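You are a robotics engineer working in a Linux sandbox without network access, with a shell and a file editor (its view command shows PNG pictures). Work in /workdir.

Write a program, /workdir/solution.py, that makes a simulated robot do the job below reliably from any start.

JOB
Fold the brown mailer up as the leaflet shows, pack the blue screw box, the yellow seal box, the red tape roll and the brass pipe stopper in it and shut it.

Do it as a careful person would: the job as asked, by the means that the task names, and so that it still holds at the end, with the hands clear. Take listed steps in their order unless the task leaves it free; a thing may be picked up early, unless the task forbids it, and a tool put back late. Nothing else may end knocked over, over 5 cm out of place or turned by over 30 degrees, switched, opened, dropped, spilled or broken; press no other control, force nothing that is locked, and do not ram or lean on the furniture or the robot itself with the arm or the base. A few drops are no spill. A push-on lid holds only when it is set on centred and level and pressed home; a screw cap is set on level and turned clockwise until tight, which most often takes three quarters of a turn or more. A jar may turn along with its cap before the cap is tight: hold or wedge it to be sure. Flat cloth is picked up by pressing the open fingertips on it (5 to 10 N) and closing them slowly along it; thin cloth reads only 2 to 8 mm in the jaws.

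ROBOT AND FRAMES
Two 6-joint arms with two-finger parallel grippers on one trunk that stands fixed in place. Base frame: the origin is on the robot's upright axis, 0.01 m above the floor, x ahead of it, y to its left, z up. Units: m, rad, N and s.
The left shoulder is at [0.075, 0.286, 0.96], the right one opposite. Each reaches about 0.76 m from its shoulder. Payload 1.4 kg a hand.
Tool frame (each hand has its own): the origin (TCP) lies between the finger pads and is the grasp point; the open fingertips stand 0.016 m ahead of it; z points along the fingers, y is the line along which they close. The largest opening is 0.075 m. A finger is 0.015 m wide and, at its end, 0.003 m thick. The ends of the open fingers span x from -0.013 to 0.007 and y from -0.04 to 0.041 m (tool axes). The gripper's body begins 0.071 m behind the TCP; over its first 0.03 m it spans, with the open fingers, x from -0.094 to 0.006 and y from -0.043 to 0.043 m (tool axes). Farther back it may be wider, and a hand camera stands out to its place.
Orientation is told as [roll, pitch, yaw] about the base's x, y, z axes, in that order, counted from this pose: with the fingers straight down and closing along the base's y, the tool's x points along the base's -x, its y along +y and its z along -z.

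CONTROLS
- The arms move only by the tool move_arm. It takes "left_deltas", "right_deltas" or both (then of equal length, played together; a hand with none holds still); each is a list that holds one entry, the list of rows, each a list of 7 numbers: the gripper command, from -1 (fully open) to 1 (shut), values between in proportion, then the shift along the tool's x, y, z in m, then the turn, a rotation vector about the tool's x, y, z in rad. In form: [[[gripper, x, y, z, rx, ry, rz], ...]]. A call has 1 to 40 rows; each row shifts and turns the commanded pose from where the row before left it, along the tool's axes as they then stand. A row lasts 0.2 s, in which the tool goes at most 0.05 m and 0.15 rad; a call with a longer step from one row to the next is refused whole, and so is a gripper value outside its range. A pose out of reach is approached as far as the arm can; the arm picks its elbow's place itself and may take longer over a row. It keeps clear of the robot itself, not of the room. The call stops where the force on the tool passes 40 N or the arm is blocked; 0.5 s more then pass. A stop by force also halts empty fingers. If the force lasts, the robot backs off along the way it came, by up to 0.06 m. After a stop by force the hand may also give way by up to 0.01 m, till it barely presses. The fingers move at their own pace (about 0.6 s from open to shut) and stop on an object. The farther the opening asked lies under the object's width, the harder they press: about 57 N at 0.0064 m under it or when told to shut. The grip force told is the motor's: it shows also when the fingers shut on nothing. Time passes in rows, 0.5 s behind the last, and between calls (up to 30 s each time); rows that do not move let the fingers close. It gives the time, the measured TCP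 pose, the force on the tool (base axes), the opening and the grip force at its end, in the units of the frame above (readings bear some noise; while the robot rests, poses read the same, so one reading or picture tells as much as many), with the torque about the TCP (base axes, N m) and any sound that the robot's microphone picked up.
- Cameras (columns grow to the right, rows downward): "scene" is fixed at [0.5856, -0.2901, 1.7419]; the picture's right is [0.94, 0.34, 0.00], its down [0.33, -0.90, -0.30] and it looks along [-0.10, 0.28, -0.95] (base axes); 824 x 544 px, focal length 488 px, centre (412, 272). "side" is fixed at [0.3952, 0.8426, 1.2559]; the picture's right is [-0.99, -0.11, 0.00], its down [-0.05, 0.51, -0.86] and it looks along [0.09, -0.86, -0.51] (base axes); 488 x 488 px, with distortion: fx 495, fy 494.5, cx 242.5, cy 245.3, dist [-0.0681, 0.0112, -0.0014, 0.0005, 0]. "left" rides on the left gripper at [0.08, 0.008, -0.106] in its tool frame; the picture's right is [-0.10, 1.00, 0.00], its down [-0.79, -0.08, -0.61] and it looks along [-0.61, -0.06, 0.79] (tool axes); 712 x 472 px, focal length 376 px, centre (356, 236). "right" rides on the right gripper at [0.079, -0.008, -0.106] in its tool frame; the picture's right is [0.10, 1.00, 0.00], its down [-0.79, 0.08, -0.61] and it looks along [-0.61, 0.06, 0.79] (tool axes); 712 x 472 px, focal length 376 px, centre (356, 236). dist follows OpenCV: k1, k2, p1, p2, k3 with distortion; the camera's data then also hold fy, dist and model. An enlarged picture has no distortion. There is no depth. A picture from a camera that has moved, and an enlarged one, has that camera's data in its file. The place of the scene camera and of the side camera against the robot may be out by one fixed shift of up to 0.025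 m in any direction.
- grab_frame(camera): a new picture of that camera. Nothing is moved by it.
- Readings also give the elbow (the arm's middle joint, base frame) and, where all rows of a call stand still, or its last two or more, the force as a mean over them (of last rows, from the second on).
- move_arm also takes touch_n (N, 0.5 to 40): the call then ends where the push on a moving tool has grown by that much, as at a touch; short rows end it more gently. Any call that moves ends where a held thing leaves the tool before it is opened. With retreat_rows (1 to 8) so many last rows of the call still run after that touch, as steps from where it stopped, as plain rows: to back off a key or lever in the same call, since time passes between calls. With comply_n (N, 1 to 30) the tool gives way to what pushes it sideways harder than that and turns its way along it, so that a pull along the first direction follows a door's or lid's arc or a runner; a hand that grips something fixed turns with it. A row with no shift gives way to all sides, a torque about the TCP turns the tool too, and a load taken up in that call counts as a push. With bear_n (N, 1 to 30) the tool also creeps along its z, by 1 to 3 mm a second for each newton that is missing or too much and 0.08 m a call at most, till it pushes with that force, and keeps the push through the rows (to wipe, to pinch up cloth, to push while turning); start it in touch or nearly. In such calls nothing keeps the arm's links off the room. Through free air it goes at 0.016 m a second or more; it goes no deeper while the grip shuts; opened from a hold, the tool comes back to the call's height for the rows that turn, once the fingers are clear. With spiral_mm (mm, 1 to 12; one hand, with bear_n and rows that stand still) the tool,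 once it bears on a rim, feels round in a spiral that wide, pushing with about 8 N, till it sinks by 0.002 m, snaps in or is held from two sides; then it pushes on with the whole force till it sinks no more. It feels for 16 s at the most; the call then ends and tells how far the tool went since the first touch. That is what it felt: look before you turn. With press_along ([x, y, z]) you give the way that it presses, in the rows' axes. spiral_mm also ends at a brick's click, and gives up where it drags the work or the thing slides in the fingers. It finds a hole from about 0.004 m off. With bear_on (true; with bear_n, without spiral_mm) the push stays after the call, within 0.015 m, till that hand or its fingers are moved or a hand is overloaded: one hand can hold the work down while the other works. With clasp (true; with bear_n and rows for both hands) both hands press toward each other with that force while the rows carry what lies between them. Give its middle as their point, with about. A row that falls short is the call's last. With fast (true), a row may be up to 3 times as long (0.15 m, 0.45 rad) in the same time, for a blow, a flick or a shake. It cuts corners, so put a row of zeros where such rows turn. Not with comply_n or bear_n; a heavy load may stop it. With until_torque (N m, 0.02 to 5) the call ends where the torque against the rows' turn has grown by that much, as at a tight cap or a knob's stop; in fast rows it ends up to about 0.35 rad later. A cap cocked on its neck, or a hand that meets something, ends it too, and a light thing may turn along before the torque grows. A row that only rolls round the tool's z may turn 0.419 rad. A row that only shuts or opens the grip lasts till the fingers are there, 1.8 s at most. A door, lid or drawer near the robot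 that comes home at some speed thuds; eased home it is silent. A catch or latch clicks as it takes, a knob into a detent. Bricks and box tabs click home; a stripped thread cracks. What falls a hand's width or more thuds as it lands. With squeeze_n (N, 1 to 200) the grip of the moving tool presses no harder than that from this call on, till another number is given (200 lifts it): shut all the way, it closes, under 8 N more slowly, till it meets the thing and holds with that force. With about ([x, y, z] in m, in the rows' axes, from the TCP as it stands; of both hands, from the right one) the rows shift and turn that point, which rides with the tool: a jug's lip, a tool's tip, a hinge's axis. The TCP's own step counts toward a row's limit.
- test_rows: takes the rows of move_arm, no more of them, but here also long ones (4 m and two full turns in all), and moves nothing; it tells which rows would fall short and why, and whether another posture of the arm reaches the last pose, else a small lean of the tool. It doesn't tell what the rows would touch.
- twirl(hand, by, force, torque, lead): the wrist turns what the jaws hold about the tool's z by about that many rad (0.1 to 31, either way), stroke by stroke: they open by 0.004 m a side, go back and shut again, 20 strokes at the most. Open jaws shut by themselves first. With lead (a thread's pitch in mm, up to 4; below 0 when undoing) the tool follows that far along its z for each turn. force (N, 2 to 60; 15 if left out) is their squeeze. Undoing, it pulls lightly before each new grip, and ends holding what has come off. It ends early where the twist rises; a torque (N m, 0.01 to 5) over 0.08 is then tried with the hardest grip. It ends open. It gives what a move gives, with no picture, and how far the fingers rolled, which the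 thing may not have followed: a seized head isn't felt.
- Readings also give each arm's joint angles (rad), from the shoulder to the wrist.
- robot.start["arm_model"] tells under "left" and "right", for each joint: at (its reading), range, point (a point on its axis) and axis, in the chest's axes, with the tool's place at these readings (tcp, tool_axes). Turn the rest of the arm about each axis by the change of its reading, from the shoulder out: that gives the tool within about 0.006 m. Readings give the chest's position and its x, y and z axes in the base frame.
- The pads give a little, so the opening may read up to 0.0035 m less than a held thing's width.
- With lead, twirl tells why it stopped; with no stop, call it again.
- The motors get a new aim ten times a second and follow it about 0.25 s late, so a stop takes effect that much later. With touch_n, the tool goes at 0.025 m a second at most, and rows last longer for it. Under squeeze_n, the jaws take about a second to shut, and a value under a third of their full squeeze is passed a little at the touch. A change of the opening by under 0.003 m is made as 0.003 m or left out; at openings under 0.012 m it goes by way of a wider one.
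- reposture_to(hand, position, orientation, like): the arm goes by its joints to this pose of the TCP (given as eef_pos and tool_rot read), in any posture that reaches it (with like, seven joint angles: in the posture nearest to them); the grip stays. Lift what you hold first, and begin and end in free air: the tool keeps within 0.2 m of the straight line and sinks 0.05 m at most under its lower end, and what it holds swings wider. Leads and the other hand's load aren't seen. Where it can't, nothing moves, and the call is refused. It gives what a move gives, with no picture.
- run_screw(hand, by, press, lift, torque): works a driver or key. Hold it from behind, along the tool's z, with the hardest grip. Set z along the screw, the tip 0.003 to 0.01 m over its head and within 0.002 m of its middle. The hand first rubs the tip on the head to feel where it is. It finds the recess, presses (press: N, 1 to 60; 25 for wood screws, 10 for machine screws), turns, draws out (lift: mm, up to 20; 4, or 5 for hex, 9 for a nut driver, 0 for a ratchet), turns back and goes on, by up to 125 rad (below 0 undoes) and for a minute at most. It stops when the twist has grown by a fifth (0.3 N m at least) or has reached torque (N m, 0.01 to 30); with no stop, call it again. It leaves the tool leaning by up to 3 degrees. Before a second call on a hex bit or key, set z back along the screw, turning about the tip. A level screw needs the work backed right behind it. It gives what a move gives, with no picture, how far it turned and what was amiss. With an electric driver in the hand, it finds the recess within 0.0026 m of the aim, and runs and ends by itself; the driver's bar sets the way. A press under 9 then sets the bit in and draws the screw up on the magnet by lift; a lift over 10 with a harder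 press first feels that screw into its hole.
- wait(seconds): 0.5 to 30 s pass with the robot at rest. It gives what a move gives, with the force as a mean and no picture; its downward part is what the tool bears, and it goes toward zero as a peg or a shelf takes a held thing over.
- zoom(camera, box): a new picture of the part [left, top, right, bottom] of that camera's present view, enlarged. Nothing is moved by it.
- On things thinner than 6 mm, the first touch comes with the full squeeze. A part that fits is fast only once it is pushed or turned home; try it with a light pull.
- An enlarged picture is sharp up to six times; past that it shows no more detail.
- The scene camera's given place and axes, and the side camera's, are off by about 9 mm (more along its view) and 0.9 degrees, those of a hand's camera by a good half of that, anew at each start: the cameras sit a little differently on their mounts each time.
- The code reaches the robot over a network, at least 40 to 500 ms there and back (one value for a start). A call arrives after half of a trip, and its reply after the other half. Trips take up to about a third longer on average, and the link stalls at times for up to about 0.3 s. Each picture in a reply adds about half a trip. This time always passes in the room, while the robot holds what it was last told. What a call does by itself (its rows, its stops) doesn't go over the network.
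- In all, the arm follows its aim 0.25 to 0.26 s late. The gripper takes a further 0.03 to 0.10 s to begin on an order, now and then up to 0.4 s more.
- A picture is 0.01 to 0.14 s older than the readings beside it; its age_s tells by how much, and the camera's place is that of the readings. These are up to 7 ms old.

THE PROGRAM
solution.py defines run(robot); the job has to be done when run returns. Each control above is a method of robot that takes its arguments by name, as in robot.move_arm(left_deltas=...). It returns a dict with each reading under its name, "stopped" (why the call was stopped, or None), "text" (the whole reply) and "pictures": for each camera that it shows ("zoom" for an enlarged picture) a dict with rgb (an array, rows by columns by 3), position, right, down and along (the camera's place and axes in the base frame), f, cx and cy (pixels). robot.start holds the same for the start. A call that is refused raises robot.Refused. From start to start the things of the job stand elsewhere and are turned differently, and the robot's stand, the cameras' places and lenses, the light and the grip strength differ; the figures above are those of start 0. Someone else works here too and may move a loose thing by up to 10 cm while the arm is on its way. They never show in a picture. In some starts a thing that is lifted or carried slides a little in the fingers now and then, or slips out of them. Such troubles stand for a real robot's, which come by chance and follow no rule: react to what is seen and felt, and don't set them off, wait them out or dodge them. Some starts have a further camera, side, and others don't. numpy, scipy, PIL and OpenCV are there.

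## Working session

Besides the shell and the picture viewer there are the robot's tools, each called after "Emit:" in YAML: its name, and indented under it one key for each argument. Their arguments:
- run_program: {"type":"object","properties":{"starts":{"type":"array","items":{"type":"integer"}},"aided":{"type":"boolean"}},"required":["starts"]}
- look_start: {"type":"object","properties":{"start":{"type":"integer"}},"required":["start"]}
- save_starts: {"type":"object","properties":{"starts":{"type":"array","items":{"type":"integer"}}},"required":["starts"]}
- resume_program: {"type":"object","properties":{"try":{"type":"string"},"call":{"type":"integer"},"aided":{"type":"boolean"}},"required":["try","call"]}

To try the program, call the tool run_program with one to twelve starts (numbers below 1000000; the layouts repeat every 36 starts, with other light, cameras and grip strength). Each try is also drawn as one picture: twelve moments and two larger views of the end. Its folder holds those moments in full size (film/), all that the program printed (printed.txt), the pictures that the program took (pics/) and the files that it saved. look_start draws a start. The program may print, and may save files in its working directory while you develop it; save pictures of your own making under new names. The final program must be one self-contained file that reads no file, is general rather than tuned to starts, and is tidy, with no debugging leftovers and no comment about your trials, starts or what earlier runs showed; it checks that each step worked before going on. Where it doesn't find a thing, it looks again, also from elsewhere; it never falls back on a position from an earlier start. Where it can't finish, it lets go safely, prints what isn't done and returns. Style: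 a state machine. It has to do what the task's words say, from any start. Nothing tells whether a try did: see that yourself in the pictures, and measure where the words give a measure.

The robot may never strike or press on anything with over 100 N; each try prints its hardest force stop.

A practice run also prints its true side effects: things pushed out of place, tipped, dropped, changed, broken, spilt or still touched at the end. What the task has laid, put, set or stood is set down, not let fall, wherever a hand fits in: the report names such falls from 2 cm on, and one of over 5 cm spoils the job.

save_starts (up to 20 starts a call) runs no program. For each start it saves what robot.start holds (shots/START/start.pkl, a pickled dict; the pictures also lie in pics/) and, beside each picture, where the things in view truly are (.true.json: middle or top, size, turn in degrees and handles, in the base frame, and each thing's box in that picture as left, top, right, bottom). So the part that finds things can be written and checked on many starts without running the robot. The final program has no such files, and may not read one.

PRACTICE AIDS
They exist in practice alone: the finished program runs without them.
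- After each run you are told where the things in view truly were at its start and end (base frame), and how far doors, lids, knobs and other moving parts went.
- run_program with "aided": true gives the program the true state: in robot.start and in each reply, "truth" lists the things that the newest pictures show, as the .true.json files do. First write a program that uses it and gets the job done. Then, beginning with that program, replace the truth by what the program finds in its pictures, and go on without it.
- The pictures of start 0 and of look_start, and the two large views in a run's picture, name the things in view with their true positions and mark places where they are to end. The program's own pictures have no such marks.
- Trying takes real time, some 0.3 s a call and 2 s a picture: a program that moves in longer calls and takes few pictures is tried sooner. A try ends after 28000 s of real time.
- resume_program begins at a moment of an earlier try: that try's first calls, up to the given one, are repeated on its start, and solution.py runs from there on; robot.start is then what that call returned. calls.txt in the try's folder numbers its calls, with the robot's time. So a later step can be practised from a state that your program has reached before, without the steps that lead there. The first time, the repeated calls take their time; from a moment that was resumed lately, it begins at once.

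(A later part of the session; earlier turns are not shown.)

```bash
cd /workdir && cat src/70_folding.py
```

```text
# ---------------------------------------------------------------- folding

CREASED = 78    # a wall that has been held at this angle stays half way up
WALL = 9.8      # thickness of a finished side wall


class Folder(Hands):
    """The ways in which one hand, or both, work the card."""

    def lift(self, name):
        """Stands on the parent with one finger, catches the flap's edge with the other and tips it up."""
        top, press, squeeze = (48, 20, 10) if 'ear' in name else (41, 23, 14) if 'inner' in name else (48, 25, 18)
        length = span(name)
        width = min(OPEN, length + 16)
        inner, flat = (length - width) * .58, -CARD / width / DEG
        jaws = self.choose(grips(name), lambda jaws: [jaws(0, OPEN, -1, inner, HOVER)] + [
            jaws(tilt, length, -1, 0, FACE, (0, -press)) for tilt in (0, top)], pitches=range(-30, 31, 10))
        self.travel(jaws.side, jaws(0, OPEN, -1, inner, HOVER))
        if not self.recognise(self.view(jaws.side)) or norm(jaws.tip(-1)[:2] - (inner, 0)) > 25:
            raise Setback('the blank is not where it was')
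        tilt = flat - .8
        jaws.land(tilt, width, -1, inner)
        for _ in range(3):
            jaws.move([jaws(tilt, width, -1, inner, FACE, (0, -press))], pace=8)
            jaws.trim[2] -= np.clip((jaws.force()[2] + press) / 3.5, -3, 3)
            if abs(jaws.tilt() - flat) < .8:
                break
            tilt -= np.clip(jaws.tilt() - flat, -1, 1)
        jaws.move([jaws(tilt + more, length - inner, -1, inner, FACE, (0, -press), length + 2)
                   for more in (0, 0, .3, .6)], squeeze=squeeze)
        width = jaws.arm.width
        jaws.move([jaws(top * part, width + (length - 3 - width) * part, -1, inner + (width - length) * part,
                        FACE + part, (-.2 * squeeze * sin(top * part), -press), 0)
                   for part in np.r_[-.02, np.linspace(.02, 1, 12)]], squeeze=squeeze)
        self.dwell()
        width, inner, rest = jaws.arm.width, jaws.tip(-1)[0] - 1, rest_after(top) - 4
        if width > length - 12:
            back = [jaws(top + (rest - top) * part, width + (length + 3 - width) * part, -1, inner, FACE + 1,
                         (0, -press + (press - 3) * part)) for part in np.linspace(0, 1, 5)]
            back += [jaws(rest, length + 6, -1, inner - 1, 4), jaws(rest / 2, OPEN, -1, inner - 7, 10)]
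        else:
            back = [jaws(jaws.tilt(), width, -1, inner, 20)]
        jaws.move(back + [jaws(0, OPEN, -1, -10, HOVER + 10)])
        self.recognise(self.view(jaws.side), {name: range(0, 50, 4)})

    def pinching(self, jaws, name, tilt, depth=20, spare=7):
        """The steps that straddle a raised flap, and those that close on it, which turns it to 90 + tilt."""
        length, start = span(name), self.angles[name]
        depth = min(depth, (length * sin(start) - 1 - spare * abs(sin(tilt))) / cos(tilt))

        def closing(angle, push, more=None, deep=depth):
            width = min(OPEN, depth * np.tan((90 + tilt - angle) * DEG) + CARD)
            return jaws(tilt, width, 1, length * cos(angle) + deep * sin(tilt) + FACE,
                        length * sin(angle) - deep * cos(tilt), (0, -push),
                        min(OPEN, width + more) if more else 0).folding({name: angle})
        return ([closing(start, 0, 2 * spare + 10, -20), closing(start, 0, 2 * spare)],
                [closing(start, 0)] * 3 + [closing(start + (90 + tilt - start) * part ** 1.5, 3)
                                           for part in np.linspace(.2, 1, 8)])

    def pinch(self, jaws, name, tilt):
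        """Takes a raised flap by its faces; gives the grip's distance from the crease."""
        straddle, close = self.pinching(jaws, name, tilt)
        self.travel(jaws.side, straddle[0])
        jaws.move(straddle[1:])
        jaws.move(close, squeeze=25)
        jaws.move(close[-1:] * 2)
        jaws.expect()
        return jaws.tip()[2] / cos(tilt) - 5 * abs(sin(jaws.pitch))

    def bend(self, name, turned, top):
        """Pinches a raised flap whose parent lies on the table, turns it so far and pushes it on to top with one finger."""
        def pushing(jaws, radius, angle, tilt, width, share=1):
            along, back = np.array([cos(angle), sin(angle)]), np.array([sin(angle), -cos(angle)])
            force = -(back + .8 * sin(angle) * along) * share * moment(name, angle) / radius
            return jaws(tilt, width, 1, *radius * along + FACE * back, force).folding({name: angle})

        def onward(jaws, radius):
            return ([jaws.on_flap(angle, radius, 5).folding({name: angle}) for angle in np.linspace(90 + tilt, turned, 10)]
                    + [pushing(jaws, radius, *part)
                       for part in np.linspace((turned, turned - 98, 13), (top, 8, 30), 12 * (top > turned))])

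        def back(jaws, radius):
            if top > turned:
                return [*(pushing(jaws, radius, *part) for part in np.linspace((top, 8, 30, 1), (90, 8, 45, 0), 7)),
                        jaws(0, OPEN, 0, 0, span(name) + 25)]
            return [jaws.on_flap(angle, radius + out, 0, grip).folding({name: angle}) for angle, out, grip in (
                (top - 20, 0, 0), (top - 40, 0, 0), (98, 0, 0), (90, 0, 30), (90, 0, 60), (90, 45, OPEN))]

        def steps(jaws):
            return self.pinching(jaws, name, tilt)[0] + onward(jaws, span(name) - 18)[::3] + back(jaws, span(name) - 18)[-1:]
        tilt = max(-20, self.angles[name] - 90)
        jaws = self.choose(grips(name), steps, pitches=range(-42, 43, 7))
        radius = self.pinch(jaws, name, tilt)
        jaws.move(onward(jaws, radius), pace=8)
        self.dwell()
        self.see('bent')
        jaws.move(back(jaws, radius), pace=8)
        self.angles[name] = 88
        self.recognise(self.view(jaws.side), {name: range(16, 112, 4)})

    def swing_ear(self, side):
        """Takes an ear of the standing front wall from above, turns it about its crease and leaves the wall upright."""
        name, down, top, rest = f'{side} front ear', SIGN[side], 160, 94

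        def at(jaws, angle, wall, height=38, grip=0):
            step = jaws.on_flap(angle, 33, 0, grip, down * (23.5 - height)).folding({name: angle})
            return self.along(step, name, {'front wall': wall})

        def steps(jaws):
            first = self.angles[name]
            start = max(22, first)
            return [*(jaws(start - 90, CARD, 0, 34 * cos(first), 34 * sin(first), grip=50, y=down * (23.5 - height))
                      for height in (90, 38)),
                    *[at(jaws, start, 88)] * 3, *(at(jaws, angle, 89) for angle in np.linspace(start, top, 8)),
                    *(at(jaws, angle, 90.5) for angle in np.linspace(top, rest, 5)[1:]),
                    *[at(jaws, rest, 90.5, grip=30)] * 2, at(jaws, rest, 86, 90, OPEN)]
        jaws = self.choose([crease(name, self.angles)], steps, self.presser, pitches=down * np.arange(60, 121, 10))
        self.press(*jaws.partners)
        self.take(jaws, steps(jaws)[:5])
        jaws.move(steps(jaws)[5:13])
        self.dwell()
        self.see('swung')
        jaws.expect()
        jaws.move(steps(jaws)[13:])
        self.angles.update({name: rest, 'front wall': 87})
        self.recognise(self.view(jaws.side), {name: range(-20, 104, 4)})
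        self.withdraw(other(jaws.side))

    def by_ear(self, jaws, angle, grip=0, push=0):
        """The step with the fingers on an ear of the back wall while that stands at this angle."""
        step = jaws(0, CARD, 0, 0, 24, grip=grip, y=5)
        return replace(self.along(step.folding({'back wall': 0}), 'back wall', {'back wall': angle}), force=-push * Z)

    def over_ear(self, jaws, angle):
        return self.by_ear(replace(jaws, pitch=15 - angle), angle).back(55, 60)

    def raise_back(self, sides, top, after, partner):
        """Chooses a hand to turn the back wall up to top by an ear and to make some steps after that; gives all its steps."""
        def steps(jaws):
            return [self.over_ear(jaws, start), self.by_ear(jaws, start, 44), *[self.by_ear(jaws, start)] * 3,
                    *(self.by_ear(jaws, angle, 0, 8) for angle in np.linspace(start, top, 8)), *after(jaws)]
        start = self.angles.get('back wall', 0)
        jaws = self.choose([shift(*PANELS[f'{side} back ear'].pivot) for side in sides], steps, partner,
                           sides=sides, pitches=range(-51, -26, 4))
        return jaws, steps(jaws)

    def crease_back(self):
        """Bends the back wall, so that it stays part way up, while the other hand keeps the blank from tipping."""
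        def after(jaws):
            return [self.by_ear(jaws, 66, 0, 3), self.by_ear(jaws, 45), *[self.by_ear(jaws, 45, 40)] * 2, self.over_ear(jaws, 45)]
        jaws, path = self.raise_back(SIDES, 87, after, self.presser)
        self.take(jaws, path[:5])
        jaws.move(path[5:13])
        self.angles['back wall'] = 87
        self.press(*jaws.partners)
        jaws.move(path[13:])
        self.angles['back wall'] = 45
        self.park(jaws.side)
        self.withdraw(other(jaws.side))

    def hold_back(self):
        """Holds the back wall upright with the left hand; gives the right hand's bearings for its side wall."""
        jaws, path = self.raise_back(['left'], 91, lambda jaws: [self.by_ear(jaws, 91, 0, 18)], self.side_hands)
        self.take(jaws, path[:5])
        path = path[5:]
        for _ in range(3):
            jaws.move(path)
            self.angles['back wall'] = 91
            self.recognise(self.overhead(apply(self.place, (0, 50, 80)), 220), {'back wall': range(60, 105, 2)})
            if abs(self.angles['back wall'] - 90.5) < 2:
                return jaws.partners
            path = [self.along(path[-1].folding({}), 'back wall', {'back wall': 91})]
        raise Setback('the back wall does not come upright')

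    def raised(self, jaws, angle, force):
        """The step that holds a side flap by its inner wall with its outer wall at this angle."""
        inner, outer = f'{jaws.side} inner wall', f'{jaws.side} outer wall'
        pinched = self.pinching(jaws, inner, -25)[1][-1]
        step = self.along(pinched, inner, {outer: angle, inner: np.interp(angle, (0, CREASED), (65, 12))})
        return replace(step, force=jaws.frame[:3, :3] @ [-sin(angle), 0, cos(angle)] * force)

    def raising(self, jaws):
        return (self.pinching(jaws, f'{jaws.side} inner wall', -25)[0]
                + [self.raised(jaws, angle, 1 + angle / 45) for angle in np.linspace(13, CREASED, 6)])

    def rolling(self, jaws):
        """The steps that roll a side flap over the ears between the open fingers."""
        def folded(angle, radius, tilt):
            """The inner wall lies at this angle to the table."""
            x, z = -7 + radius * cos(angle) + FACE * sin(angle), 67 + radius * sin(angle) - FACE * cos(angle)
            return jaws(tilt, (FACE - x) / cos(tilt), -1, x, z, (-4, -4)).folding(
                {outer: 90, top: (angle - 90) / 2, inner: (angle - 90) / 2})
        outer, top, inner = (f'{jaws.side} {part}' for part in ('outer wall', 'wall top', 'inner wall'))
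        return [jaws(-40, OPEN, -1, 90, 88),
                jaws(-40, OPEN, -1, 40, 93, (-2, 0)).folding({outer: 60, inner: 35}),
                jaws(-40, OPEN, -1, -8, 97, (-2, 0)).folding({outer: 80, top: 10, inner: 40}),
                jaws(-40, 60, -1, -27, 86, (-2, -2)).folding({outer: 90, top: 20, inner: 45}),
                *(folded(*stage) for stage in ((180, 24, -40), (205, 24, -40), (225, 28, -36), (240, 35, -26),
                                               (250, 42, -14), (260, 44, -7), (270, 45, -3)))]

    def side_hands(self, holder, holding):
        """The other hand's best bearings to roll the flap on its side and, if that still lies flat, to raise it."""
        side = other(holder)
        work = [(crease(f'{side} outer wall', along=SIGN[side] * 30), self.rolling, (39, 42, 45))]
        if self.angles.get(f'{side} outer wall', 0) < 25:
            work.append((crease(f'{side} inner wall'), self.raising, (10, 20, 25, 30, 35, 40)))
        return [self.options([frame], lambda jaws: [step.folding({**step.angles, 'back wall': 90}) for step in steps(jaws)],
                             [side], SIGN[side] * np.array(pitches), beside=self.sweep(holder, holding[-1:]))[0]
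                for frame, steps, pitches in work]

    def raise_side(self, jaws):
        """Takes a side flap by its inner wall and creases its outer wall, while the other hand holds the box."""
        self.pinch(jaws, f'{jaws.side} inner wall', -25)
        jaws.move(self.raising(jaws)[2:], pace=8)
        self.see('raised', (0, 0, 0), 160)
        jaws.expect()
        self.dwell()
        last = self.raised(jaws, 47, 0)
        jaws.move([self.raised(jaws, 62, 2), last] + [replace(last, width=40)] * 2 + [last.back(45, OPEN)])
        self.angles.update({f'{jaws.side} outer wall': 45, f'{jaws.side} inner wall': 25})

    def roll(self, jaws):
        """Rolls a creased side flap over the ears and presses its tabs home with the palm."""
        side, path = jaws.side, self.rolling(jaws)
        self.travel(side, path[0])
        self.heard = ''
        for a, b in ((1, 4), (4, 8), (8, 11)):
            jaws.move(path[a:b], pace=6, spin=3)
            self.see('roll', (SIGN[side] * 60, 0, 30), 130)
        self.angles.update(path[-1].angles)
        for _ in range(4):      # the tabs ride up on the base only while the fingers ease off
            if jaws.arm.width < 12.5:
                break
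            jaws.move([jaws(2, jaws.arm.width + 7, 1, FACE + 2, 24)] * 2 + [jaws(-6, 9, 1, FACE, 25, (-3, 0))] * 3)
            self.see('pump', (SIGN[side] * 60, 0, 30), 130)
        palm = jaws.palm()
        jaws.move([jaws.palming(0, 10, (-3.5, palm[1], z), push) for z, push in ((76, 4), (70, 10))], pace=5, spin=3)
        palm = jaws.palm()
        self.see(f'land {palm}', (SIGN[side] * 60, 0, 30), 130)
        for push, width in ((24, 15), (28, 15), (30, 18), (30, 13)):
            jaws.move([jaws.palming(0, 10, palm, 20)] + [jaws.palming(0, width, palm, 20)] * 2
                      + [jaws.palming(2, width, palm - [1, 0, 1], push)] * 2
                      + [jaws.palming(0, 9, palm - [1, 0, 1], push)] * 3)
            self.see(f'press {jaws.palm()}', (SIGN[side] * 60, 0, 30), 130)
            if self.heard.count('click') >= 2:
                break
        else:
            raise Setback('the tabs did not click home')
        self.angles.update(dict.fromkeys([*path[-1].angles, f'{side} front ear', f'{side} back ear', 'front wall',
                                          'back wall'], 90))

    def hold_wall(self):
        """Holds the box down by its finished right wall; gives the left hand's bearings for the other wall."""
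        def steps(jaws):
            return [jaws(0, WALL, 0, CARD / 2 - WALL / 2, z, (0, -push), grip)
                    for z, push, grip in ((95, 0, 50), (35, 0, 44), *[(35, 0, 0)] * 3, (35, 15, 0))]
        jaws = self.choose([crease('right outer wall', along=10)], steps, self.side_hands, sides=['right'], pitches=(33, 39, 45))
        self.take(jaws, steps(jaws), WALL)
        return jaws.partners

    def fold_wing(self, side, last):
        """Pushes a wing of the standing lid round and clamps it against the lid, while the other hand holds the box.

        After the last wing that other hand has to reach the tuck.
        """
        name, sign, first = f'{side} wing', SIGN[side], self.angles.get(f'{side} wing', 0)

        def steps(jaws):
            return [jaws.sweeping(name, first - 50, 0, 45), jaws.sweeping(name, first - 50, 0, 12),
                    *(jaws.sweeping(name, angle) for angle in np.linspace(first, 160, 17)),
                    *[jaws.sweeping(name, 170, grip=0)] * 3]

        def holding(jaws):
            return [jaws.on_flap(90, *part) for part in ((95, 0, 50), (40, 0, 44), *[(40, 0, 0)] * 3, (40, 10, 0))]

        def partner(side, path):
            holder = self.options(grips('front wall'), holding, [other(side)], range(-30, 31, 10), beside=self.sweep(side, path))
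            return holder[:1] + (self.lid_hands(side, path[-1])[:1] if last else [])
        jaws = self.choose([crease(name, self.angles, -sign * 22)], lambda jaws: steps(jaws)[::3], partner, sides=[side],
                           pitches=[-sign * pitch for pitch in (42, 48, 54)], flips=[sign])
        holder = jaws.partners[0]
        self.take(holder, holding(holder))
        self.place = self.place @ shift(y=-holder.tip()[0])
        self.travel(side, steps(jaws)[0])
        jaws.move(steps(jaws)[1:], pace=8, spin=4, squeeze=25)
        self.see('sweep', (sign * 50, 20, 90), 130)
        jaws.expect(3 * CARD)
        self.angles[name] = 172
        self.dwell()
        return jaws

    def free_wing(self, jaws):
        name = f'{jaws.side} wing'
        self.angles[name] = rest_after(self.angles[name])
        jaws.move([*(jaws.sweeping(name, angle) for angle in (160, 140, 120, 95)),
                   jaws.sweeping(name, 80, 0), jaws.sweeping(name, 80, 0, 45)], pace=8)

    def tucking(self, jaws):
        first = self.angles.get('tuck', 0)
        return [jaws.sweeping('tuck', first - 45, 0, 25), jaws.sweeping('tuck', first - 45, 0, 8),
                *(jaws.sweeping('tuck', angle, radius=34, lean=np.interp(angle, (45, 100), (0, 30)), grip=grip)
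                  for angle, grip in np.linspace((first, 25 + first / 2), (112, 52), 13))]

    def lowering(self, jaws, held):
        def at(step, lid, push):
            return replace(self.along(step.folding({'tuck': 105}), 'lid', {'lid': lid}), force=-push * Z)
        deep = apply(inv(jaws.frame) @ held.pose, jaws.arm.tip + Y * jaws.flip * held.width / 2)[0] - 3
        return [*(at(held, lid, 3) for lid in np.linspace(0, 72, 9)),
                *(at(jaws(tilt, width, 1, deep, -FACE), lid, push) for tilt, width, lid, push in (
                    (-132, held.width + 6, 72, 4), (-145, 58, 72, 4), (-160, 72, 74, 4), (-168, 72, 80, 6),
                    (-175, 72, 87, 7), (-178, 72, 90, 9)))]

    def lid_hands(self, side, clamping):
        """The bearings of the hand that shuts the lid while the one on this side clamps it."""
        return self.options([crease('tuck', self.angles, SIGN[side] * 25)],
                            lambda jaws: self.tucking(jaws)[::2] + self.lowering(jaws, self.tucking(jaws)[-1])[::2],
                            [other(side)], [-SIGN[side] * pitch for pitch in (28, 36, 44)], beside=self.sweep(side, [clamping]))

    def shut_lid(self, clamp):
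        """While one hand clamps the lid, the other folds the tuck down on a wing; then it leads the lid down by that fold."""
        jaws = clamp.partners[1]
        self.p('tuck', jaws.flip, jaws.pitch, fm(jaws.ease,2))
        path = self.tucking(jaws)
        self.travel(jaws.side, path[0])
        jaws.move(path[1:], pace=8)
        jaws.move([replace(path[-1], width=0)], squeeze=16)
        self.see('V', (0, 20, 120), 130)
        held = Step(jaws.arm.pose(), jaws.arm.width - 2)
        jaws.move([replace(held, force=-5 * Z)])
        self.free_wing(clamp)
        path = self.lowering(jaws, held)
        for a, b in ((0, 7), (7, 12), (12, 15)):
            jaws.move(path[a:b], pace=15, spin=8)
            self.see('lower', (0, 0, 90), 130)
        self.dwell(10)
        self.angles.update({'lid': 90, 'tuck': 90})
        self.withdraw(jaws.side)
```

```bash
cd /workdir && sed -n 1,175p src/60_hands.py
```

```text
# ---------------------------------------------------------------- choosing hands and places

FACE = CARD / 2 + .1    # of the card above its middle
HOVER = 60
OVERHANG = 50           # how far a corner of the base may stand out beyond what is known to be table
TIGHT, EASY = .06, .13  # of a hand's ease
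DRAGGED = np.array([(195, 0, 0), (130, 0, 0), (55, 0, 0), (55, -90, 0), (40, 90, 0), (60, 175, 0)])     # spots on the blank
GAUGING = [(-40, 0, 130, 0, -10, 0), (0, 0, 70, 60, -10, 0), (0, 0, 60, -60, -10, 0), (0, 0, 70, 0, -35, 0),
           (-30, 0, 70, 0, -10, 35), (-30, 0, 70, 0, -10, -35), (-100, 60, 60, 0, 0, 0), (-100, -60, 60, 0, 0, 0)]


@dataclass
class Jaws:
    """A hand that works across a crease: it closes in the x-z plane of a frame on the mailer."""
    cell: Cell
    side: str
    local: np.ndarray
    flip: int       # the camera is on this side along the crease
    pitch: float    # the fingers point this far along the crease
    trim: np.ndarray = field(default_factory=lambda: np.zeros(3))
    ease: float = 0
    partners: list = ()     # the other hand's bearings for what it does meanwhile

    @property
    def frame(self):
        return self.cell.place @ self.local @ shift(*self.trim)

    @property
    def arm(self):
        return self.cell.arms[self.side]

    def __call__(self, tilt, width, finger, x, z, force=(0, 0), grip=None, y=0):
        """The step with the tip of the inner (-1) or outer (1) finger, or their middle (0), at x and z.

        With no tilt the fingers point along -z; a positive tilt turns them toward x.
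        """
        down = np.array([sin(tilt), 0, -cos(tilt)])
        pose = axes(np.array([x, y, z]) - 5 * abs(sin(self.pitch)) * down,
                    self.flip * (Y * cos(self.pitch) - down * sin(self.pitch)),
                    down * cos(self.pitch) + Y * sin(self.pitch))
        at = self.arm.tip + Y * self.flip * finger * width / 2
        return Step(self.frame @ pose @ shift(*-at), width if grip is None else grip,
                    self.frame[:3, :3] @ [force[0], 0, force[1]], at)

    def on_flap(self, angle, radius, push=0, grip=0, y=0):
        """The step with the fingers on both faces of the flap, this far from its crease."""
        return self(angle - 90, CARD, 0, radius * cos(angle), radius * sin(angle), (0, -push), grip, y)

    def sweeping(self, name, angle, share=1., out=0, grip=None, radius=38, lean=0):
        """The step with one fingertip pushing the flap's back and the other one closing in behind its parent."""
        push = share * moment(name, angle, self.cell.angles.get(name, 0)) / radius
        force = push * np.array([-np.interp(angle, (120, 160), (1, 0)) * sin(angle), max(0, cos(angle))])
        z = radius * sin(angle) + FACE - 4 * max(0, cos(angle)) + 3 * force[1]      # the parent gives way
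        return self(-90 - lean, max(6, z + np.interp(angle, (80, 100, 120), (20, 10, 1.5))) / cos(lean), -1,
                    radius * cos(angle) + FACE + out, z, force, grip).folding({name: max(0, angle)})

    def palming(self, tilt, width, point, push):
        """The step with the edge of the palm pressing down on a point."""
        step = self(tilt, width, 0, 0, 0, (0, -push))
        return replace(step.moved(shift(*apply(self.frame, point) - apply(step.pose, PALM))), at=PALM)

    def palm(self):
        return apply(inv(self.frame) @ self.arm.pose(), PALM)

    def move(self, steps, **options):
        self.cell.move({self.side: steps}, **options)

    def tip(self, finger=0):
        return apply(inv(self.frame) @ self.arm.pose(), self.arm.tip + Y * self.flip * finger * self.arm.width / 2)

    def tilt(self):
        x, _, z = (inv(self.frame) @ self.arm.pose())[:3, 1] * self.flip
        return np.arctan2(z, x) / DEG

    def force(self):
        return -self.arm.force @ self.frame[:3, :3]

    def expect(self, thickness=CARD, slack=4):
        """Makes sure that the fingers hold something of this thickness."""
        if not max(.9, thickness - slack) < self.arm.width < thickness + slack:
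            raise Setback(f'the {self.side} hand does not hold what it should')

    def land(self, tilt, width, finger, x, z=FACE):
        """Sets the fingertips down on the work and corrects its height by what they find."""
        self.move([self(tilt, width, finger, x, z + 6)])
        for _ in range(3):
            goal = self(tilt, width, finger, x, z - 1, (0, -7))
            self.move([self(tilt, width, finger, x, z), goal], pace=4)
            above = self.tip()[2] - apply(inv(self.frame) @ goal.pose, self.arm.tip)[2]
            self.trim[2] += np.clip(above - 1, -6, 6)
            if self.force()[2] < -5:
                return
        raise Setback('the fingertips find nothing to stand on')


def free_places(start, wish, gap, turns=(0,), fits=lambda place: True):
    """Places about the wished one, the nearest first, to which a thing can be drawn with its gap above 0."""
    offsets = np.array(list(product(range(-260, 201, 20), range(-320, 321, 20), turns)))
    need, given = min(0, gap(start)) - 1, [np.full(3, np.inf)]
    for x, y, yaw in offsets[np.argsort(norm(offsets * (1, 1, 4)), kind='stable')]:
        place, away = shift(x, y) @ wish @ turn(2, yaw * DEG), np.array([x, y, 4 * yaw])
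        if (norm(given - away).min() > .3 * norm(away) and fits(place) and gap(place) >= need
                and all(gap(between(start, place, part)) >= need - 8 for part in np.linspace(.15, .85, 6))):
            given.append(away)
            yield place


def grips(name):
    """Where along its crease a flap can be taken: the front wall has a notch in its middle."""
    return [crease(name, along=along) for along in ((-30, 30, -55, 55) if name == 'front wall' else (0,))]


class Hands(Cell):
    """Chooses the hands for a piece of work, and brings the mailer to where they reach it."""

    station = None      # x, y and heading about which the present work is best reached

    def options(self, frames, steps, sides=SIDES, pitches=range(-40, 41, 10), flips=(1, -1), beside=None, first=BLADES):
        """The hands and their bearings, beginning with those that make the steps most comfortably."""
        rated = []
        for side, local, flip, pitch in product(sides, frames, flips, pitches):
            jaws = Jaws(self, side, local, flip, pitch)
            jaws.ease = self.ease(side, steps(jaws), beside, first)
            rated.append(jaws)
        return sorted(rated, key=lambda jaws: abs(jaws.pitch - np.mean(pitches)) / 600 * (jaws.ease > EASY)
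                      - min(jaws.ease, .2) - jaws.ease / 100 - (jaws.ease > EASY))

    def within_reach(self, plan):
        """The hand that plan chooses; before that, the mailer is moved if the hand would be cramped."""
        jaws = plan()
        for _ in range(2):
            if jaws.ease < TIGHT and self.bring(lambda: plan().ease, max(0, jaws.ease) + .02):
                jaws = plan()
        if jaws.ease < 0:
            raise Setback('the hands do not reach the work')
        return jaws

    def choose(self, frames, steps, partner=None, **choices):
        """The best hand for these steps; partner gives, for a hand and its steps, the other one's bearings beside it."""
        def plan():
            options = self.options(frames, steps, **choices)
            options = [jaws for rank, jaws in enumerate(options)
                       if sum(better.side == jaws.side for better in options[:rank]) < 3]
            for jaws in options:
                if partner and jaws.ease >= 0:
                    jaws.partners = partner(jaws.side, steps(jaws))
                    jaws.ease = min(hand.ease for hand in [jaws, *jaws.partners])
                if jaws.ease > EASY:
                    return jaws
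            return max(options, key=lambda jaws: jaws.ease)
        jaws = self.within_reach(plan)
        self.park(other(jaws.side))
        return jaws

    def pressing(self, jaws):
        return [jaws(0, 60, 0, 0, 85), jaws(0, 60, 0, 0, FACE, (0, -22))]

    def presser(self, side, steps):
        """The best bearing of a hand to press the blank to the table while the one on this side makes its steps."""
        far = -np.sign(apply(inv(self.place), steps[-1].pose[:3, 3])[0])
        spots = [level(far * x, 5, 0, yaw) for x, yaw in product((45, 90, 125), range(0, 180, 45))]
        return self.options(spots, self.pressing, [other(side)], range(-40, 41, 20), beside=self.sweep(side, steps))[:1]

    def press(self, jaws):
        self.travel(jaws.side, self.pressing(jaws)[0])
        jaws.land(0, 60, 0, 0)
        jaws.move(self.pressing(jaws)[1:])

    def take(self, jaws, steps, thickness=CARD, squeeze=200):
        """Goes to the first of the steps, makes the others, and sees that the fingers then hold a wall."""
        self.travel(jaws.side, steps[0])
        jaws.move(steps[1:], squeeze=squeeze)
        jaws.expect(thickness)

    def withdraw(self, side):
```

```bash
cd /workdir && sed -n 175,344p src/60_hands.py
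```

```text
    def withdraw(self, side):
        """Eases a hand that presses on something, and lifts it off."""
        arm = self.arms[side]
        pose = arm.pose()
        inward = unit((arm.shoulder - pose[:3, 3]) * [1, 1, 0])
        ways = [[Step(shift(*way * far) @ pose, arm.width) for far in (2, 40, 80)]
                for way in (Z, -pose[:3, 2], Z + .4 * inward, Z + .4 * X)]
        self.move({side: max(ways, key=lambda steps: min(.05, self.ease(side, steps[1:], self.sweep(other(side)))))},
                  pace=20)

    def release(self, side, width):
        """Eases a hand that holds something, opens it and lifts it off."""
        arm = self.arms[side]
        self.move({side: [Step(arm.pose(), opening) for opening in [arm.opening] * 3 + [width] * 2]})
        self.withdraw(side)

    def along(self, step, name, angles):
        """The step moved along with a panel as the folds go on to these angles."""
        angles = {**step.angles, **angles}
        before, after = (self.place @ panel_frames({**self.angles, **folds})[NAMES.index(name)]
                         for folds in (step.angles, angles))
        return step.moved(after @ inv(before)).folding(angles)

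    def survey(self, count):
        """Finds the flat blank, and calibrates the arms and the cameras on so many pictures of it by each hand."""
        def from_above():
            self.park(*SIDES)
            self.place = find_mailer(self.view('scene'), self.place, {}, 300, range(-180, 180, 5))
            fit = self.match(self.overhead(apply(self.place, (0, 60, 0)), 280), doubt=(30, 30, 30, 1, 1, 10))
            if fit.share < .6:
                raise Setback('the blank is not to be seen')
            return fit.place

        def taken(side):
            return sum(shot[0] == side for shot in self.shots)
        self.shots = []
        seen = from_above()
        self.place = level(*seen[:3, 3], heading(seen))
        for side, arm in self.arms.items():
            for x, y, z, yaw, pitch, roll in GAUGING:
                away = (self.place[:3, 3] - arm.shoulder) * [1, 1, 0]
                pose = (level(*self.place[:3, 3], heading(axes(X, away, Z)))
                        @ turn(1, pitch * DEG, (x + np.clip(norm(away), 320, 455) - norm(away), y, z))
                        @ turn(0, roll * DEG) @ turn(2, yaw * DEG) @ turn(1, np.pi))
                if taken(side) < count and self.ease(side, [Step(pose, OPEN)]) > .1:
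                    self.gauge(side, pose)
            self.park(side)
        place, self.height = self.place, self.place[2, 3]
        moved = norm(to_vector(inv(seen) @ from_above())[[0, 1, 5]])
        self.p('survey', [taken(side) for side in SIDES], fm(moved), fm(to_vector(place)[[0,1,2,5]],0), *[fm(np.std([to_vector(inv(a.tool(s[1]+a.sag(s[1])))@place@s[2]@inv(a.mount)) for s in self.shots if s[0]==a.side]+[np.zeros(6)],0)[:3],1)+' |' for a in self.arms.values()])
        if moved > 4 or min(map(taken, SIDES)) < count * .6:
            raise Setback('the blank was moved, or the hands saw too little of it')
        self.place, self.scene_error = place, place @ inv(seen) @ self.scene_error

    def map_table(self):
        """Finds the tray and the leaflet; the table is known to be there between them and the blank."""
        self.search(TRAY)
        points = [apply(self.place, EDGE_POINT), *(thing.outline() for thing in self.things.values())]
        leaflet = find_leaflet(self.view('scene'), self.place)
        if leaflet is not None:
            self.leaflet = fence(leaflet)
            points.append(leaflet)
        self.table = fence(np.concatenate(points))

    def feel_tips(self, side):
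        """Learns by touching the base how far the fingertips stand out."""
        jaws = self.choose([level(0, 0, 0, yaw) for yaw in (0, 90)], lambda jaws: [jaws(0, 30, 0, 0, z) for z in (0, 60)],
                           sides=[side], pitches=range(-30, 31, 15))
        self.travel(side, jaws(0, 30, 0, 0, 40))
        jaws.land(0, 30, 0, 0)
        jaws.arm.tip, jaws.trim = jaws.arm.tip + jaws.trim, np.zeros(3)
        jaws.move([jaws(0, 30, 0, 0, z) for z in (5, HOVER)], pace=20)

    def rims(self):
        """Points all over the mailer as it is folded now, in its own frame."""
        return carried(panel_frames(self.angles)[EDGE_PANEL[::4]], EDGE_POINT[::4])

    def bring(self, rate=lambda: 1, least=0):
        """Moves the mailer to the free place nearest to its station that rates well; tells whether there is one."""
        def gap(place):
            points = apply(place, rims)
            return min(self.clutter(points).min() - 20, box_distance(points - 20 * Z, *TRUNK[0]).min() - 15,
                       OVERHANG - outside(self.table, points[EDGE_PANEL[::4] == 0]).max())
        rims, start, best = self.rims(), self.place, (least, None)
        x, y, yaw = self.station
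        for self.place in islice(free_places(start, level(x, y, self.height, yaw), gap, range(-42, 43, 6)), 100):
            best = max(best, (rate(), self.place), key=lambda rated: rated[0])
            if best[0] > EASY:
                break
        self.place, goal = start, best[1]
        self.p('bring', fm(to_vector(start)[[0,1,5]],0), '->', goal is not None and fm(to_vector(goal)[[0,1,5]],0), fm(best[0],2))
        for _ in range(4):
            if goal is None or norm(to_vector(inv(goal) @ self.place)[[0, 1, 5]] / (12, 12, 4)) < 1:
                break
            (self.tow if self.angles.get('front wall', 0) > 70 else self.slide)(goal)
            self.locate()
        return goal is not None

    def slide(self, goal):
        """Drags the blank over the table with a fingertip of each hand, as far toward the goal as they reach."""
        def dragging(jaws):
            first = jaws(0, 10, 0, 0, FACE)
            places = [between(self.place, goal, part) for part in np.linspace(0, 1, 5)]
            track = [apply(place, jaws.local[:3, 3]) for place in places]
            return [first.back(70, 10)] + [
                replace(first.moved(shift(*point - track[0])), force=5 * unit(point - last) - 14 * Z, place=place)
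                for last, point, place in zip(track[:1] + track, track, places)]
        frames = panel_frames(self.angles)
        spots = [spot for spot in np.r_[DRAGGED, DRAGGED * [-1, 1, 1]]
                 if frames[panel_at(spot)][2, 2] > .999 and outside(self.table, apply(goal, spot)) < OVERHANG / 2]
        for share in (1, .6, .6, .6):
            goal = between(self.place, goal, share)
            able = [[jaws for spot in spots
                     for jaws in self.options([axes(spot, cross(apply(inv(self.place), arm.shoulder) - spot, Z), Z)],
                                              dragging, [side], range(-45, 16, 15), [1])[:1] if jaws.ease > TIGHT]
                    for side, arm in self.arms.items()]
            pairs = [(min(norm(left.local[:2, 3] - right.local[:2, 3]) / 1000, left.ease,
                          self.ease('right', dragging(right), self.sweep('left', dragging(left)))), left, right)
                     for left, right in product(*able)]
            ease, *hands = max(pairs, key=lambda pair: pair[0], default=[0])
            if ease > .1:
                break
        else:
            raise Setback('the hands cannot drag the blank')
        self.p('slide', share, fm(ease,2), *[(jaws.local[:2, 3], jaws.pitch) for jaws in hands])
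        self.park('right')
        for jaws in hands:
            self.travel(jaws.side, dragging(jaws)[0])
            jaws.land(0, 10, 0, 0)
        paths = {jaws.side: dragging(jaws)[1:] for jaws in hands}
        ends = {side: apply(path[-1].pose, TIP) for side, path in paths.items()}
        for _ in range(3):      # the soft arms lag behind by what friction holds them back
            self.move(paths, pace=10)
            lags = {side: (ends[side] - apply(arm.pose(), TIP)) * [1, 1, 0] for side, arm in self.arms.items()}
            paths = {side: [path[-1].moved(shift(*lags[side]))] for side, path in paths.items()}
            self.p(' lag', *[fm(l[:2],0) for l in lags.values()])
            if max(map(norm, lags.values())) < 4 or min(self.ease(*path) for path in paths.items()) < .01:
                break
        self.place = goal
        for side in SIDES:
            self.withdraw(side)

    def towing(self, frames, start, goal, grip, mailer):
        """The best hand, and its steps, to draw a thing from start to goal by a wall: angle, height and opening."""
        def steps(jaws):
            over, beside, held = (jaws.on_flap(angle, radius + more, 0, width)
                                  for more, width in ((55, opening), (0, opening), (0, 0)))
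            return [replace(step.moved(place @ inv(start)), place=place if mailer else None) for step, place in
                    zip([over, beside, *[held] * 6, beside, over], [start, start, *places, goal, goal])]
        angle, radius, opening = grip
        places = [between(start, goal, part) for part in np.linspace(0, 1, 6)]
        jaws = self.options(frames, steps)[0]
        return jaws, steps(jaws)

    def draw(self, jaws, path, squeeze=200):
        self.park(other(jaws.side))
        self.take(jaws, path[:2] + path[2:3] * 4, squeeze=squeeze)
        jaws.move(path[3:-2] + path[-3:-2] * 2 + path[-2:-1] * 2 + path[-1:], squeeze=squeeze)

    def tow(self, goal):
        """Draws the mailer by its standing front wall, as far toward the goal as one hand reaches."""
        for share in (1, .6, .6):
            goal = between(self.place, goal, share)
            jaws, path = self.towing(grips('front wall'), self.place, goal, (self.angles['front wall'], 40, 44), True)
            if jaws.ease > .02:
                self.p('tow', share, jaws.side, jaws.pitch, fm(jaws.ease,2))
                self.draw(jaws, path)
                self.place = goal
                return
        raise Setback('no hand can draw the mailer')
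```

```bash
cd /workdir && cat src/50_cell.py
```

```text
# ---------------------------------------------------------------- moving and looking

PARKED = np.array([-65, -38, 130, 78, 90, 80]) * DEG       # folded up over the trunk
LEAFLET = 330       # height of the leaflet on its stand


def other(side):
    return SIDES[side == 'left']


class Cell:
    """The robot at the table, and what it knows about the mailer."""

    def __init__(self, robot):
        self.robot = robot
        self.arms = {side: Arm(side, robot.start) for side in SIDES}
        self.place = level(380, 0, 750, 0)      # the middle of the arms' reach: where the search begins
        self.height = self.place[2, 3]
        self.angles = {}
        self.things, self.packed = {}, {}       # the loose things by name: on the table, and in the mailer's frame
        self.handled = None                     # the one that a hand is meant to touch
        self.leaflet = self.table = None        # fences round the leaflet and round what is known to be table
        self.scene_error = np.eye(4)
        self.shots = []
        self.heard = ''

    def call(self, name, **arguments):
        reply = getattr(self.robot, name)(**arguments)
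        for side, arm in self.arms.items():
            if side + '_eef_pos' in reply:
                arm.note(reply)
        return reply

    def send(self, orders, pace, spin, squeeze):
        """Plays lists of (pose, opening), one for each hand, with at most pace and spin to a row."""
        marks = {side: [(self.arms[side].order, None)] for side in orders}
        for k in range(max(map(len, orders.values()))):
            goals = {side: path[min(k, len(path) - 1)] for side, path in orders.items()}
            ways = [to_vector(inv(marks[side][-1][0]) @ goals[side][0]) for side in orders]
            count = int(max(max(norm(way[:3]) / pace, norm(way[3:]) / spin) for way in ways) - 1e-6) + 1
            for side, (pose, opening) in goals.items():
                marks[side] += [(between(marks[side][-1][0], pose, (i + 1) / count), opening) for i in range(count)]
        rows = {side + '_deltas': [[[float(np.clip(1 - 2 * opening / OPEN, -1, 1)),
                                     *(to_vector(inv(last) @ pose) * np.repeat([.001, DEG], 3)).tolist()]
                                    for (last, _), (pose, opening) in zip(path, path[1:41])]]
                for side, path in marks.items()}
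        reply = self.call('move_arm', **rows, squeeze_n=squeeze)
        self.heard += str(reply.get('heard', ''))
        trouble = reply['stopped'] or 'out of reach' in reply['text'] and 'a pose was out of reach'
        eased = re.search(r'row (\d+).*left the tool', trouble or '')     # card that gives way feels like a loss
        done = int(eased[1]) if eased else 40
        rest = {side: path[done + 1:] or path[-1:] for side, path in marks.items()}
        for side, arm in self.arms.items():
            if side in marks:
                arm.order, arm.opening = marks[side][:done + 1][-1]
                arm.squeeze = squeeze
            if reply['stopped'] or trouble and side in marks:
                rest.setdefault(side, [(arm.order, arm.opening)])
                arm.order = arm.read
        if trouble and not eased:
            raise Setback(trouble)
        if eased or max(map(len, marks.values())) > done + 1:
            self.send(rest, pace, spin, squeeze)

    def move(self, paths, pace=12, spin=6, squeeze=200):
        """Takes each hand named in paths through its steps."""
        orders = {}
        for side, steps in paths.items():
            arm = self.arms[side]
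            true, q = arm.aim(steps)
            if arm.leeway(q).min() < -.12 or self.room(side, (true, q), steps[0].width, None) < -10:
                raise Setback(f'the {side} arm cannot make this move')
            poses = arm.tool(np.clip(q, arm.low + .005, arm.high - .005))
            orders[side] = [(pose, step.width) for pose, step in zip(poses, steps)]
        self.send(orders, pace, spin, squeeze)

    def sweep(self, side, steps=None):
        """Centres and radii of balls that cover an arm along these steps, or as it stands: truly, and as it reads."""
        arm = self.arms[side]
        q = np.array(arm.aim(steps)) if steps else arm.joints(np.array([[arm.pose()] * 2, [arm.read, arm.order]]))
        centres, radii = arm.balls(q, max(step.width for step in steps) if steps else arm.width)
        return centres.reshape(2, -1, 3), np.tile(radii, q.shape[1])

    def room(self, side, q, width, beside):
        """The least distance of the arm, at its true and its read angles, from the trunk, itself and the balls beside it."""
        centres, radii = self.arms[side].balls(np.array(q), width)
        nearest = np.min([box_distance(centres, *box) for box in TRUNK], 0)
        if beside:
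            apart = [(cdist(own.reshape(-1, 3), others) - beside[1]).min(1) for own, others in zip(centres, beside[0])]
            nearest = np.minimum(nearest, np.reshape(apart, nearest.shape) - 4)
        upper_arm = norm(centres[0, ..., -5:, :] - centres[0][..., [CAMERA], :]).min() - radii[-1] - radii[CAMERA]
        return min((nearest - radii).min(), upper_arm)

    def clutter(self, points):
        """How far the points are from the loose things and from the leaflet."""
        far = [thing.distance(points) for name, thing in self.things.items() if name != self.handled]
        if self.leaflet is not None:
            far.append(np.maximum(outside(self.leaflet, points) - 20, points[..., 2] - self.height - LEAFLET))
        return np.min(far, 0, initial=1000)

    def clearance(self, side, q, step, first=0):
        """The least distance of the arm's balls from other things and, from the first on, from table and mailer."""
        centres, radii = self.arms[side].balls(q, step.width)
        frames = (self.place if step.place is None else step.place) @ panel_frames({**self.angles, **step.angles})
        nearest = np.minimum(card_distance(frames, centres), centres[..., 2] - self.place[2, 3])
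        return min((nearest - radii)[..., first:].min(), (self.clutter(centres) - radii).min())

    def ease(self, side, steps, beside=None, first=BLADES):
        """How comfortably a hand can make these steps, its first balls touching the work; below 0 it cannot."""
        arm, width = self.arms[side], max(step.width for step in steps)
        leeway = arm.leeway(arm.joints(np.array([step.pose for step in steps]))).min()
        if leeway < -.05:
            return leeway - 1
        true, ordered = arm.aim(steps)
        ease = min(arm.leeway(np.r_[true, ordered]).min(), self.room(side, (true, ordered), width, beside) / 150)
        return ease if ease < 0 else min(ease, *(self.clearance(side, *part, first) / 20 for part in zip(true, steps)))

    def travel(self, side, step, squeeze=200):
        """Takes a hand through free air to a step, keeping near the robot's middle."""
        arm, beside = self.arms[side], self.sweep(other(side))
        start, end = arm.joints(arm.order), arm.aim([step])[1][0]
        hand = Step(step.pose, max(arm.width, step.width))

        def free(q):
            true = q + arm.offset
            return np.array([self.room(side, (true, q), hand.width, beside), self.clearance(side, true, hand),
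                             arm.leeway(q).min() * 500, 500 - abs(arm.tool(q)[..., 1, 3]).max()])

        def raised(q, height):
            pose = arm.tool(q)
            inward = unit((arm.shoulder - pose[:3, 3]) * [1, 1, 0]) * height * .3
            return np.clip(arm.joints(shift(*inward + height * Z) @ pose), arm.low + .05, arm.high - .05)
        need, chance = np.minimum(15, np.minimum(free(start), free(end)) - [2, 2, 2, 30]), np.random.default_rng(0)
        routes = [[]] + [[raised(start, a), raised(end, b)]
                         for a, b in sorted(product((0, 50, 110, 180), repeat=2), key=sum)]
        routes += [[raised(start, a), raised((start + end) / 2, 100) + chance.normal(0, spread, 6), raised(end, b)]
                   for spread in np.linspace(.2, .6, 30) for a, b in product((0, 60), repeat=2)]
        for route in routes:
            marks = [start, *route, end]
            path = np.concatenate([np.linspace(a, b, int(abs(b - a).max() / .09) + 2)[1:]
                                   for a, b in zip(marks, marks[1:])])
            if all(free(path) >= need):
                self.send({side: [(pose, step.width) for pose in arm.tool(path)]}, 48, 8.4, squeeze)
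                if norm(to_vector(inv(arm.order) @ arm.read) / np.repeat([8, 3], 3)) > 1 + arm.load:
                    arm.order = arm.read
                return
        raise Setback(f'the {side} arm finds no free way')

    def park(self, *sides):
        for arm in map(self.arms.get, sides):
            if abs(arm.joints(arm.read) - PARKED).max() > .15:
                self.travel(arm.side, Step(arm.tool(PARKED + arm.offset), OPEN))

    def dwell(self, seconds=7):
        """Holds still while a bent crease takes its set."""
        self.call('wait', seconds=seconds)

    def view(self, camera, box=None):
        """A new picture, with the parts that the robot hides marked."""
        reply = (self.call('grab_frame', camera=camera) if box is None else
                 self.call('zoom', camera=camera, box=[int(edge) for edge in box]))
        picture = reply['pictures'][camera if box is None else 'zoom']
        if camera in SIDES:
            arm = self.arms[camera]
            view = View(picture, arm.pose(False) @ arm.mount)
            view.hide_hand(arm.pose(False), arm.width)
        else:
            view = View(picture, (self.scene_error if camera == 'scene' else np.eye(4)) @ camera_pose(picture))
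            corners = view.project(np.array(list(product(*zip(*TRUNK[0])))))[0]
            cv2.fillPoly(view.seen, [cv2.convexHull(corners[1::2].astype(np.int32))], 0)
        for side, arm in self.arms.items():
            if side != camera:
                view.hide_balls(*arm.balls(arm.joints(arm.pose(False)), arm.width))
        return view

    def overhead(self, point, radius):
        """An enlarged picture from the scene camera of what lies within radius of a point."""
        picture = self.robot.start['pictures']['scene']
        size = np.array(picture['rgb'].shape[1::-1])
        x, y, depth = apply(inv(self.scene_error @ camera_pose(picture)), point)
        half = size / size[1] * min(radius * picture['f'] / depth, size[1] / 2 - 1)
        middle = np.clip([picture['cx'], picture['cy']] + picture['f'] * np.array([x, y]) / depth, half, size - half)
        return self.view('scene', [*middle - half, *middle + half])

    def match(self, view, free=None, doubt=(10, 10, 1, .15, .15, 4)):
        """The best fit of the mailer to a view; free names panels and the angles that they may have."""
        flat, fits = level(*self.place[:2, 3], self.height, heading(self.place)), []
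        for reach, turns in ((0, [0]), (45, range(-12, 13, 2)), (150, range(-40, 41, 2))):
            place, angles = find_mailer(view, flat, self.angles, reach, turns) if reach else flat, dict(self.angles)
            if free:
                place = fit_mailer(view, place, angles, doubt, (), (14, 8, 4)).place
                for name, choices in free.items():
                    angles[name] = find_angle(view, place, angles, name, choices)[0]
            fits.append(fit_mailer(view, place, angles, doubt, list(free or ()), (14, 8, 4, 3, 3)[bool(free):]))
            if fits[-1].share > .75:
                break
        return max(fits, key=lambda fit: fit.share * fit.matched.sum() ** .5)

    def views(self, point, radius):
        """Pictures of what lies about a point: by the scene camera, then by each hand from above."""
        self.park(*SIDES)
        yield self.overhead(point, radius)
        for side, arm in self.arms.items():
            away = (point - arm.shoulder) * [1, 1, 0]
            x, y, _ = arm.shoulder + unit(away) * np.clip(norm(away) - 130, 250, 420)
            step = Step(level(x, y, self.height + 200, heading(axes(X, away, Z))) @ turn(1, np.pi), OPEN)
            if self.ease(side, [step], first=0) > .02:
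                self.travel(side, step)
                view = self.view(side)
                self.park(side)
                yield view

    def recognise(self, view, free=None):
        """Brings the mailer's place, and the free angles, up to date; tells whether the view shows the mailer."""
        fit = self.match(view, free)
        if fit.share < .5 or fit.matched.sum() < 40:
            return False
        self.place = fit.place
        self.angles.update({name: fit.angles[name] for name in free or () if fit.matched[family(name)].sum() > 5})
        return True

    def locate(self, free=None):
        """Finds the mailer again, with both hands out of the way."""
        if not any(self.recognise(view, free) for view in self.views(apply(self.place, (0, 50, 30)), 260)):
            raise Setback('the mailer is not to be seen')

    def inside(self, point):
        return box_distance(apply(inv(self.place), point)[:2], (-88, -56), (88, 56)) < 0

    def floor(self, name):
        """What tells how high the surface is on which this thing lies at a point."""
        def height(point):
            on_tray = name != TRAY and TRAY in self.things and self.things[TRAY].beside(point) < 0
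            return self.height - CARD / 2 + (4 if on_tray else CARD * self.inside(point))
        return height

    def search(self, name):
        """Finds a loose thing: where it was, where any camera shows its colour, or from elsewhere."""
        def views():
            if name in self.things:
                yield self.overhead(last, radius)
            for camera in sorted(set(self.robot.start['pictures']) - set(SIDES)):
                for _, foot in find_patches(self.view(camera), kind, floor):
                    yield from islice(self.views(foot, radius), 1 if camera == 'scene' else 3)
            yield from self.views(last, 2 * radius)
        kind, floor, radius = KINDS[name], self.floor(name), 100 + KINDS[name].size[1] / 3
        last = self.things[name].frame[:3, 3] if name in self.things else self.place[:3, 3]
        self.park(*SIDES)
        for view in views():
            if found := find_thing(view, kind, floor):
                self.things[name] = found
                return True
        return False

    def gauge(self, side, pose):
        """Takes one picture of the flat blank for the calibration of the arms."""
        arm = self.arms[side]
        self.travel(side, Step(pose, OPEN))
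        view = self.view(side)
        flat = level(*self.place[:3, 3], heading(self.place))
        fits = [fit_mailer(view, find_mailer(view, shift(z=rise) @ flat, {}, 75, range(-12, 13, 2)), {},
                           (20, 20, 20, 4, 4, 4), (), (30, 20, 14, 8, 4, 3, 3))
                for rise in ((0,) if any(shot[0] == side for shot in self.shots) else (-25, 0, 25))]
        fit = max(fits, key=lambda fit: fit.share)
        if fit.share > .7 and fit.matched.sum() > 80:
            self.shots.append((side, arm.joints(arm.read), inv(fit.place) @ view.pose,
                               find_camera_place(view, arm.drawn_mount)))
            self.calibrate()

    def calibrate(self):
        """Fits the joints' offsets, the cameras' mounts and the blank's place to the pictures taken."""
        for side, arm in self.arms.items():
            places = [shot[3] for shot in self.shots if shot[0] == side and shot[3] is not None]
            if places:
                arm.drawn_mount[:3, 3] = np.median(places, 0)
        rough, tips = level(*self.place[:3, 3], heading(self.place)), shift(6, 0, 15.5)

        def misses(v):
            self.place, out = rough @ level(*v[30:]), [v[:30] / np.tile(np.repeat([3, .3, .4], [6, 6, 3]), 2)]
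            for arm, part in zip(self.arms.values(), v[:30].reshape(2, 15)):
                arm.offset, arm.flex = part[:6] * DEG, FLEX * (1 + part[6:12])
                arm.mount = tips @ from_vector([0, 0, 0, *part[12:]]) @ inv(tips) @ arm.drawn_mount
                shots = [shot for shot in self.shots if shot[0] == arm.side]
                if shots:
                    q = np.array([shot[1] for shot in shots])
                    seen = self.place @ np.array([shot[2] for shot in shots]) @ inv(arm.mount)
                    out += [to_vector(d) / np.repeat([1, .3], 3) for d in inv(arm.tool(q + arm.sag(q))) @ seen]
            return np.concatenate(out)
        misses(least_squares(misses, np.zeros(34), loss='soft_l1', f_scale=2, max_nfev=12).x)
```

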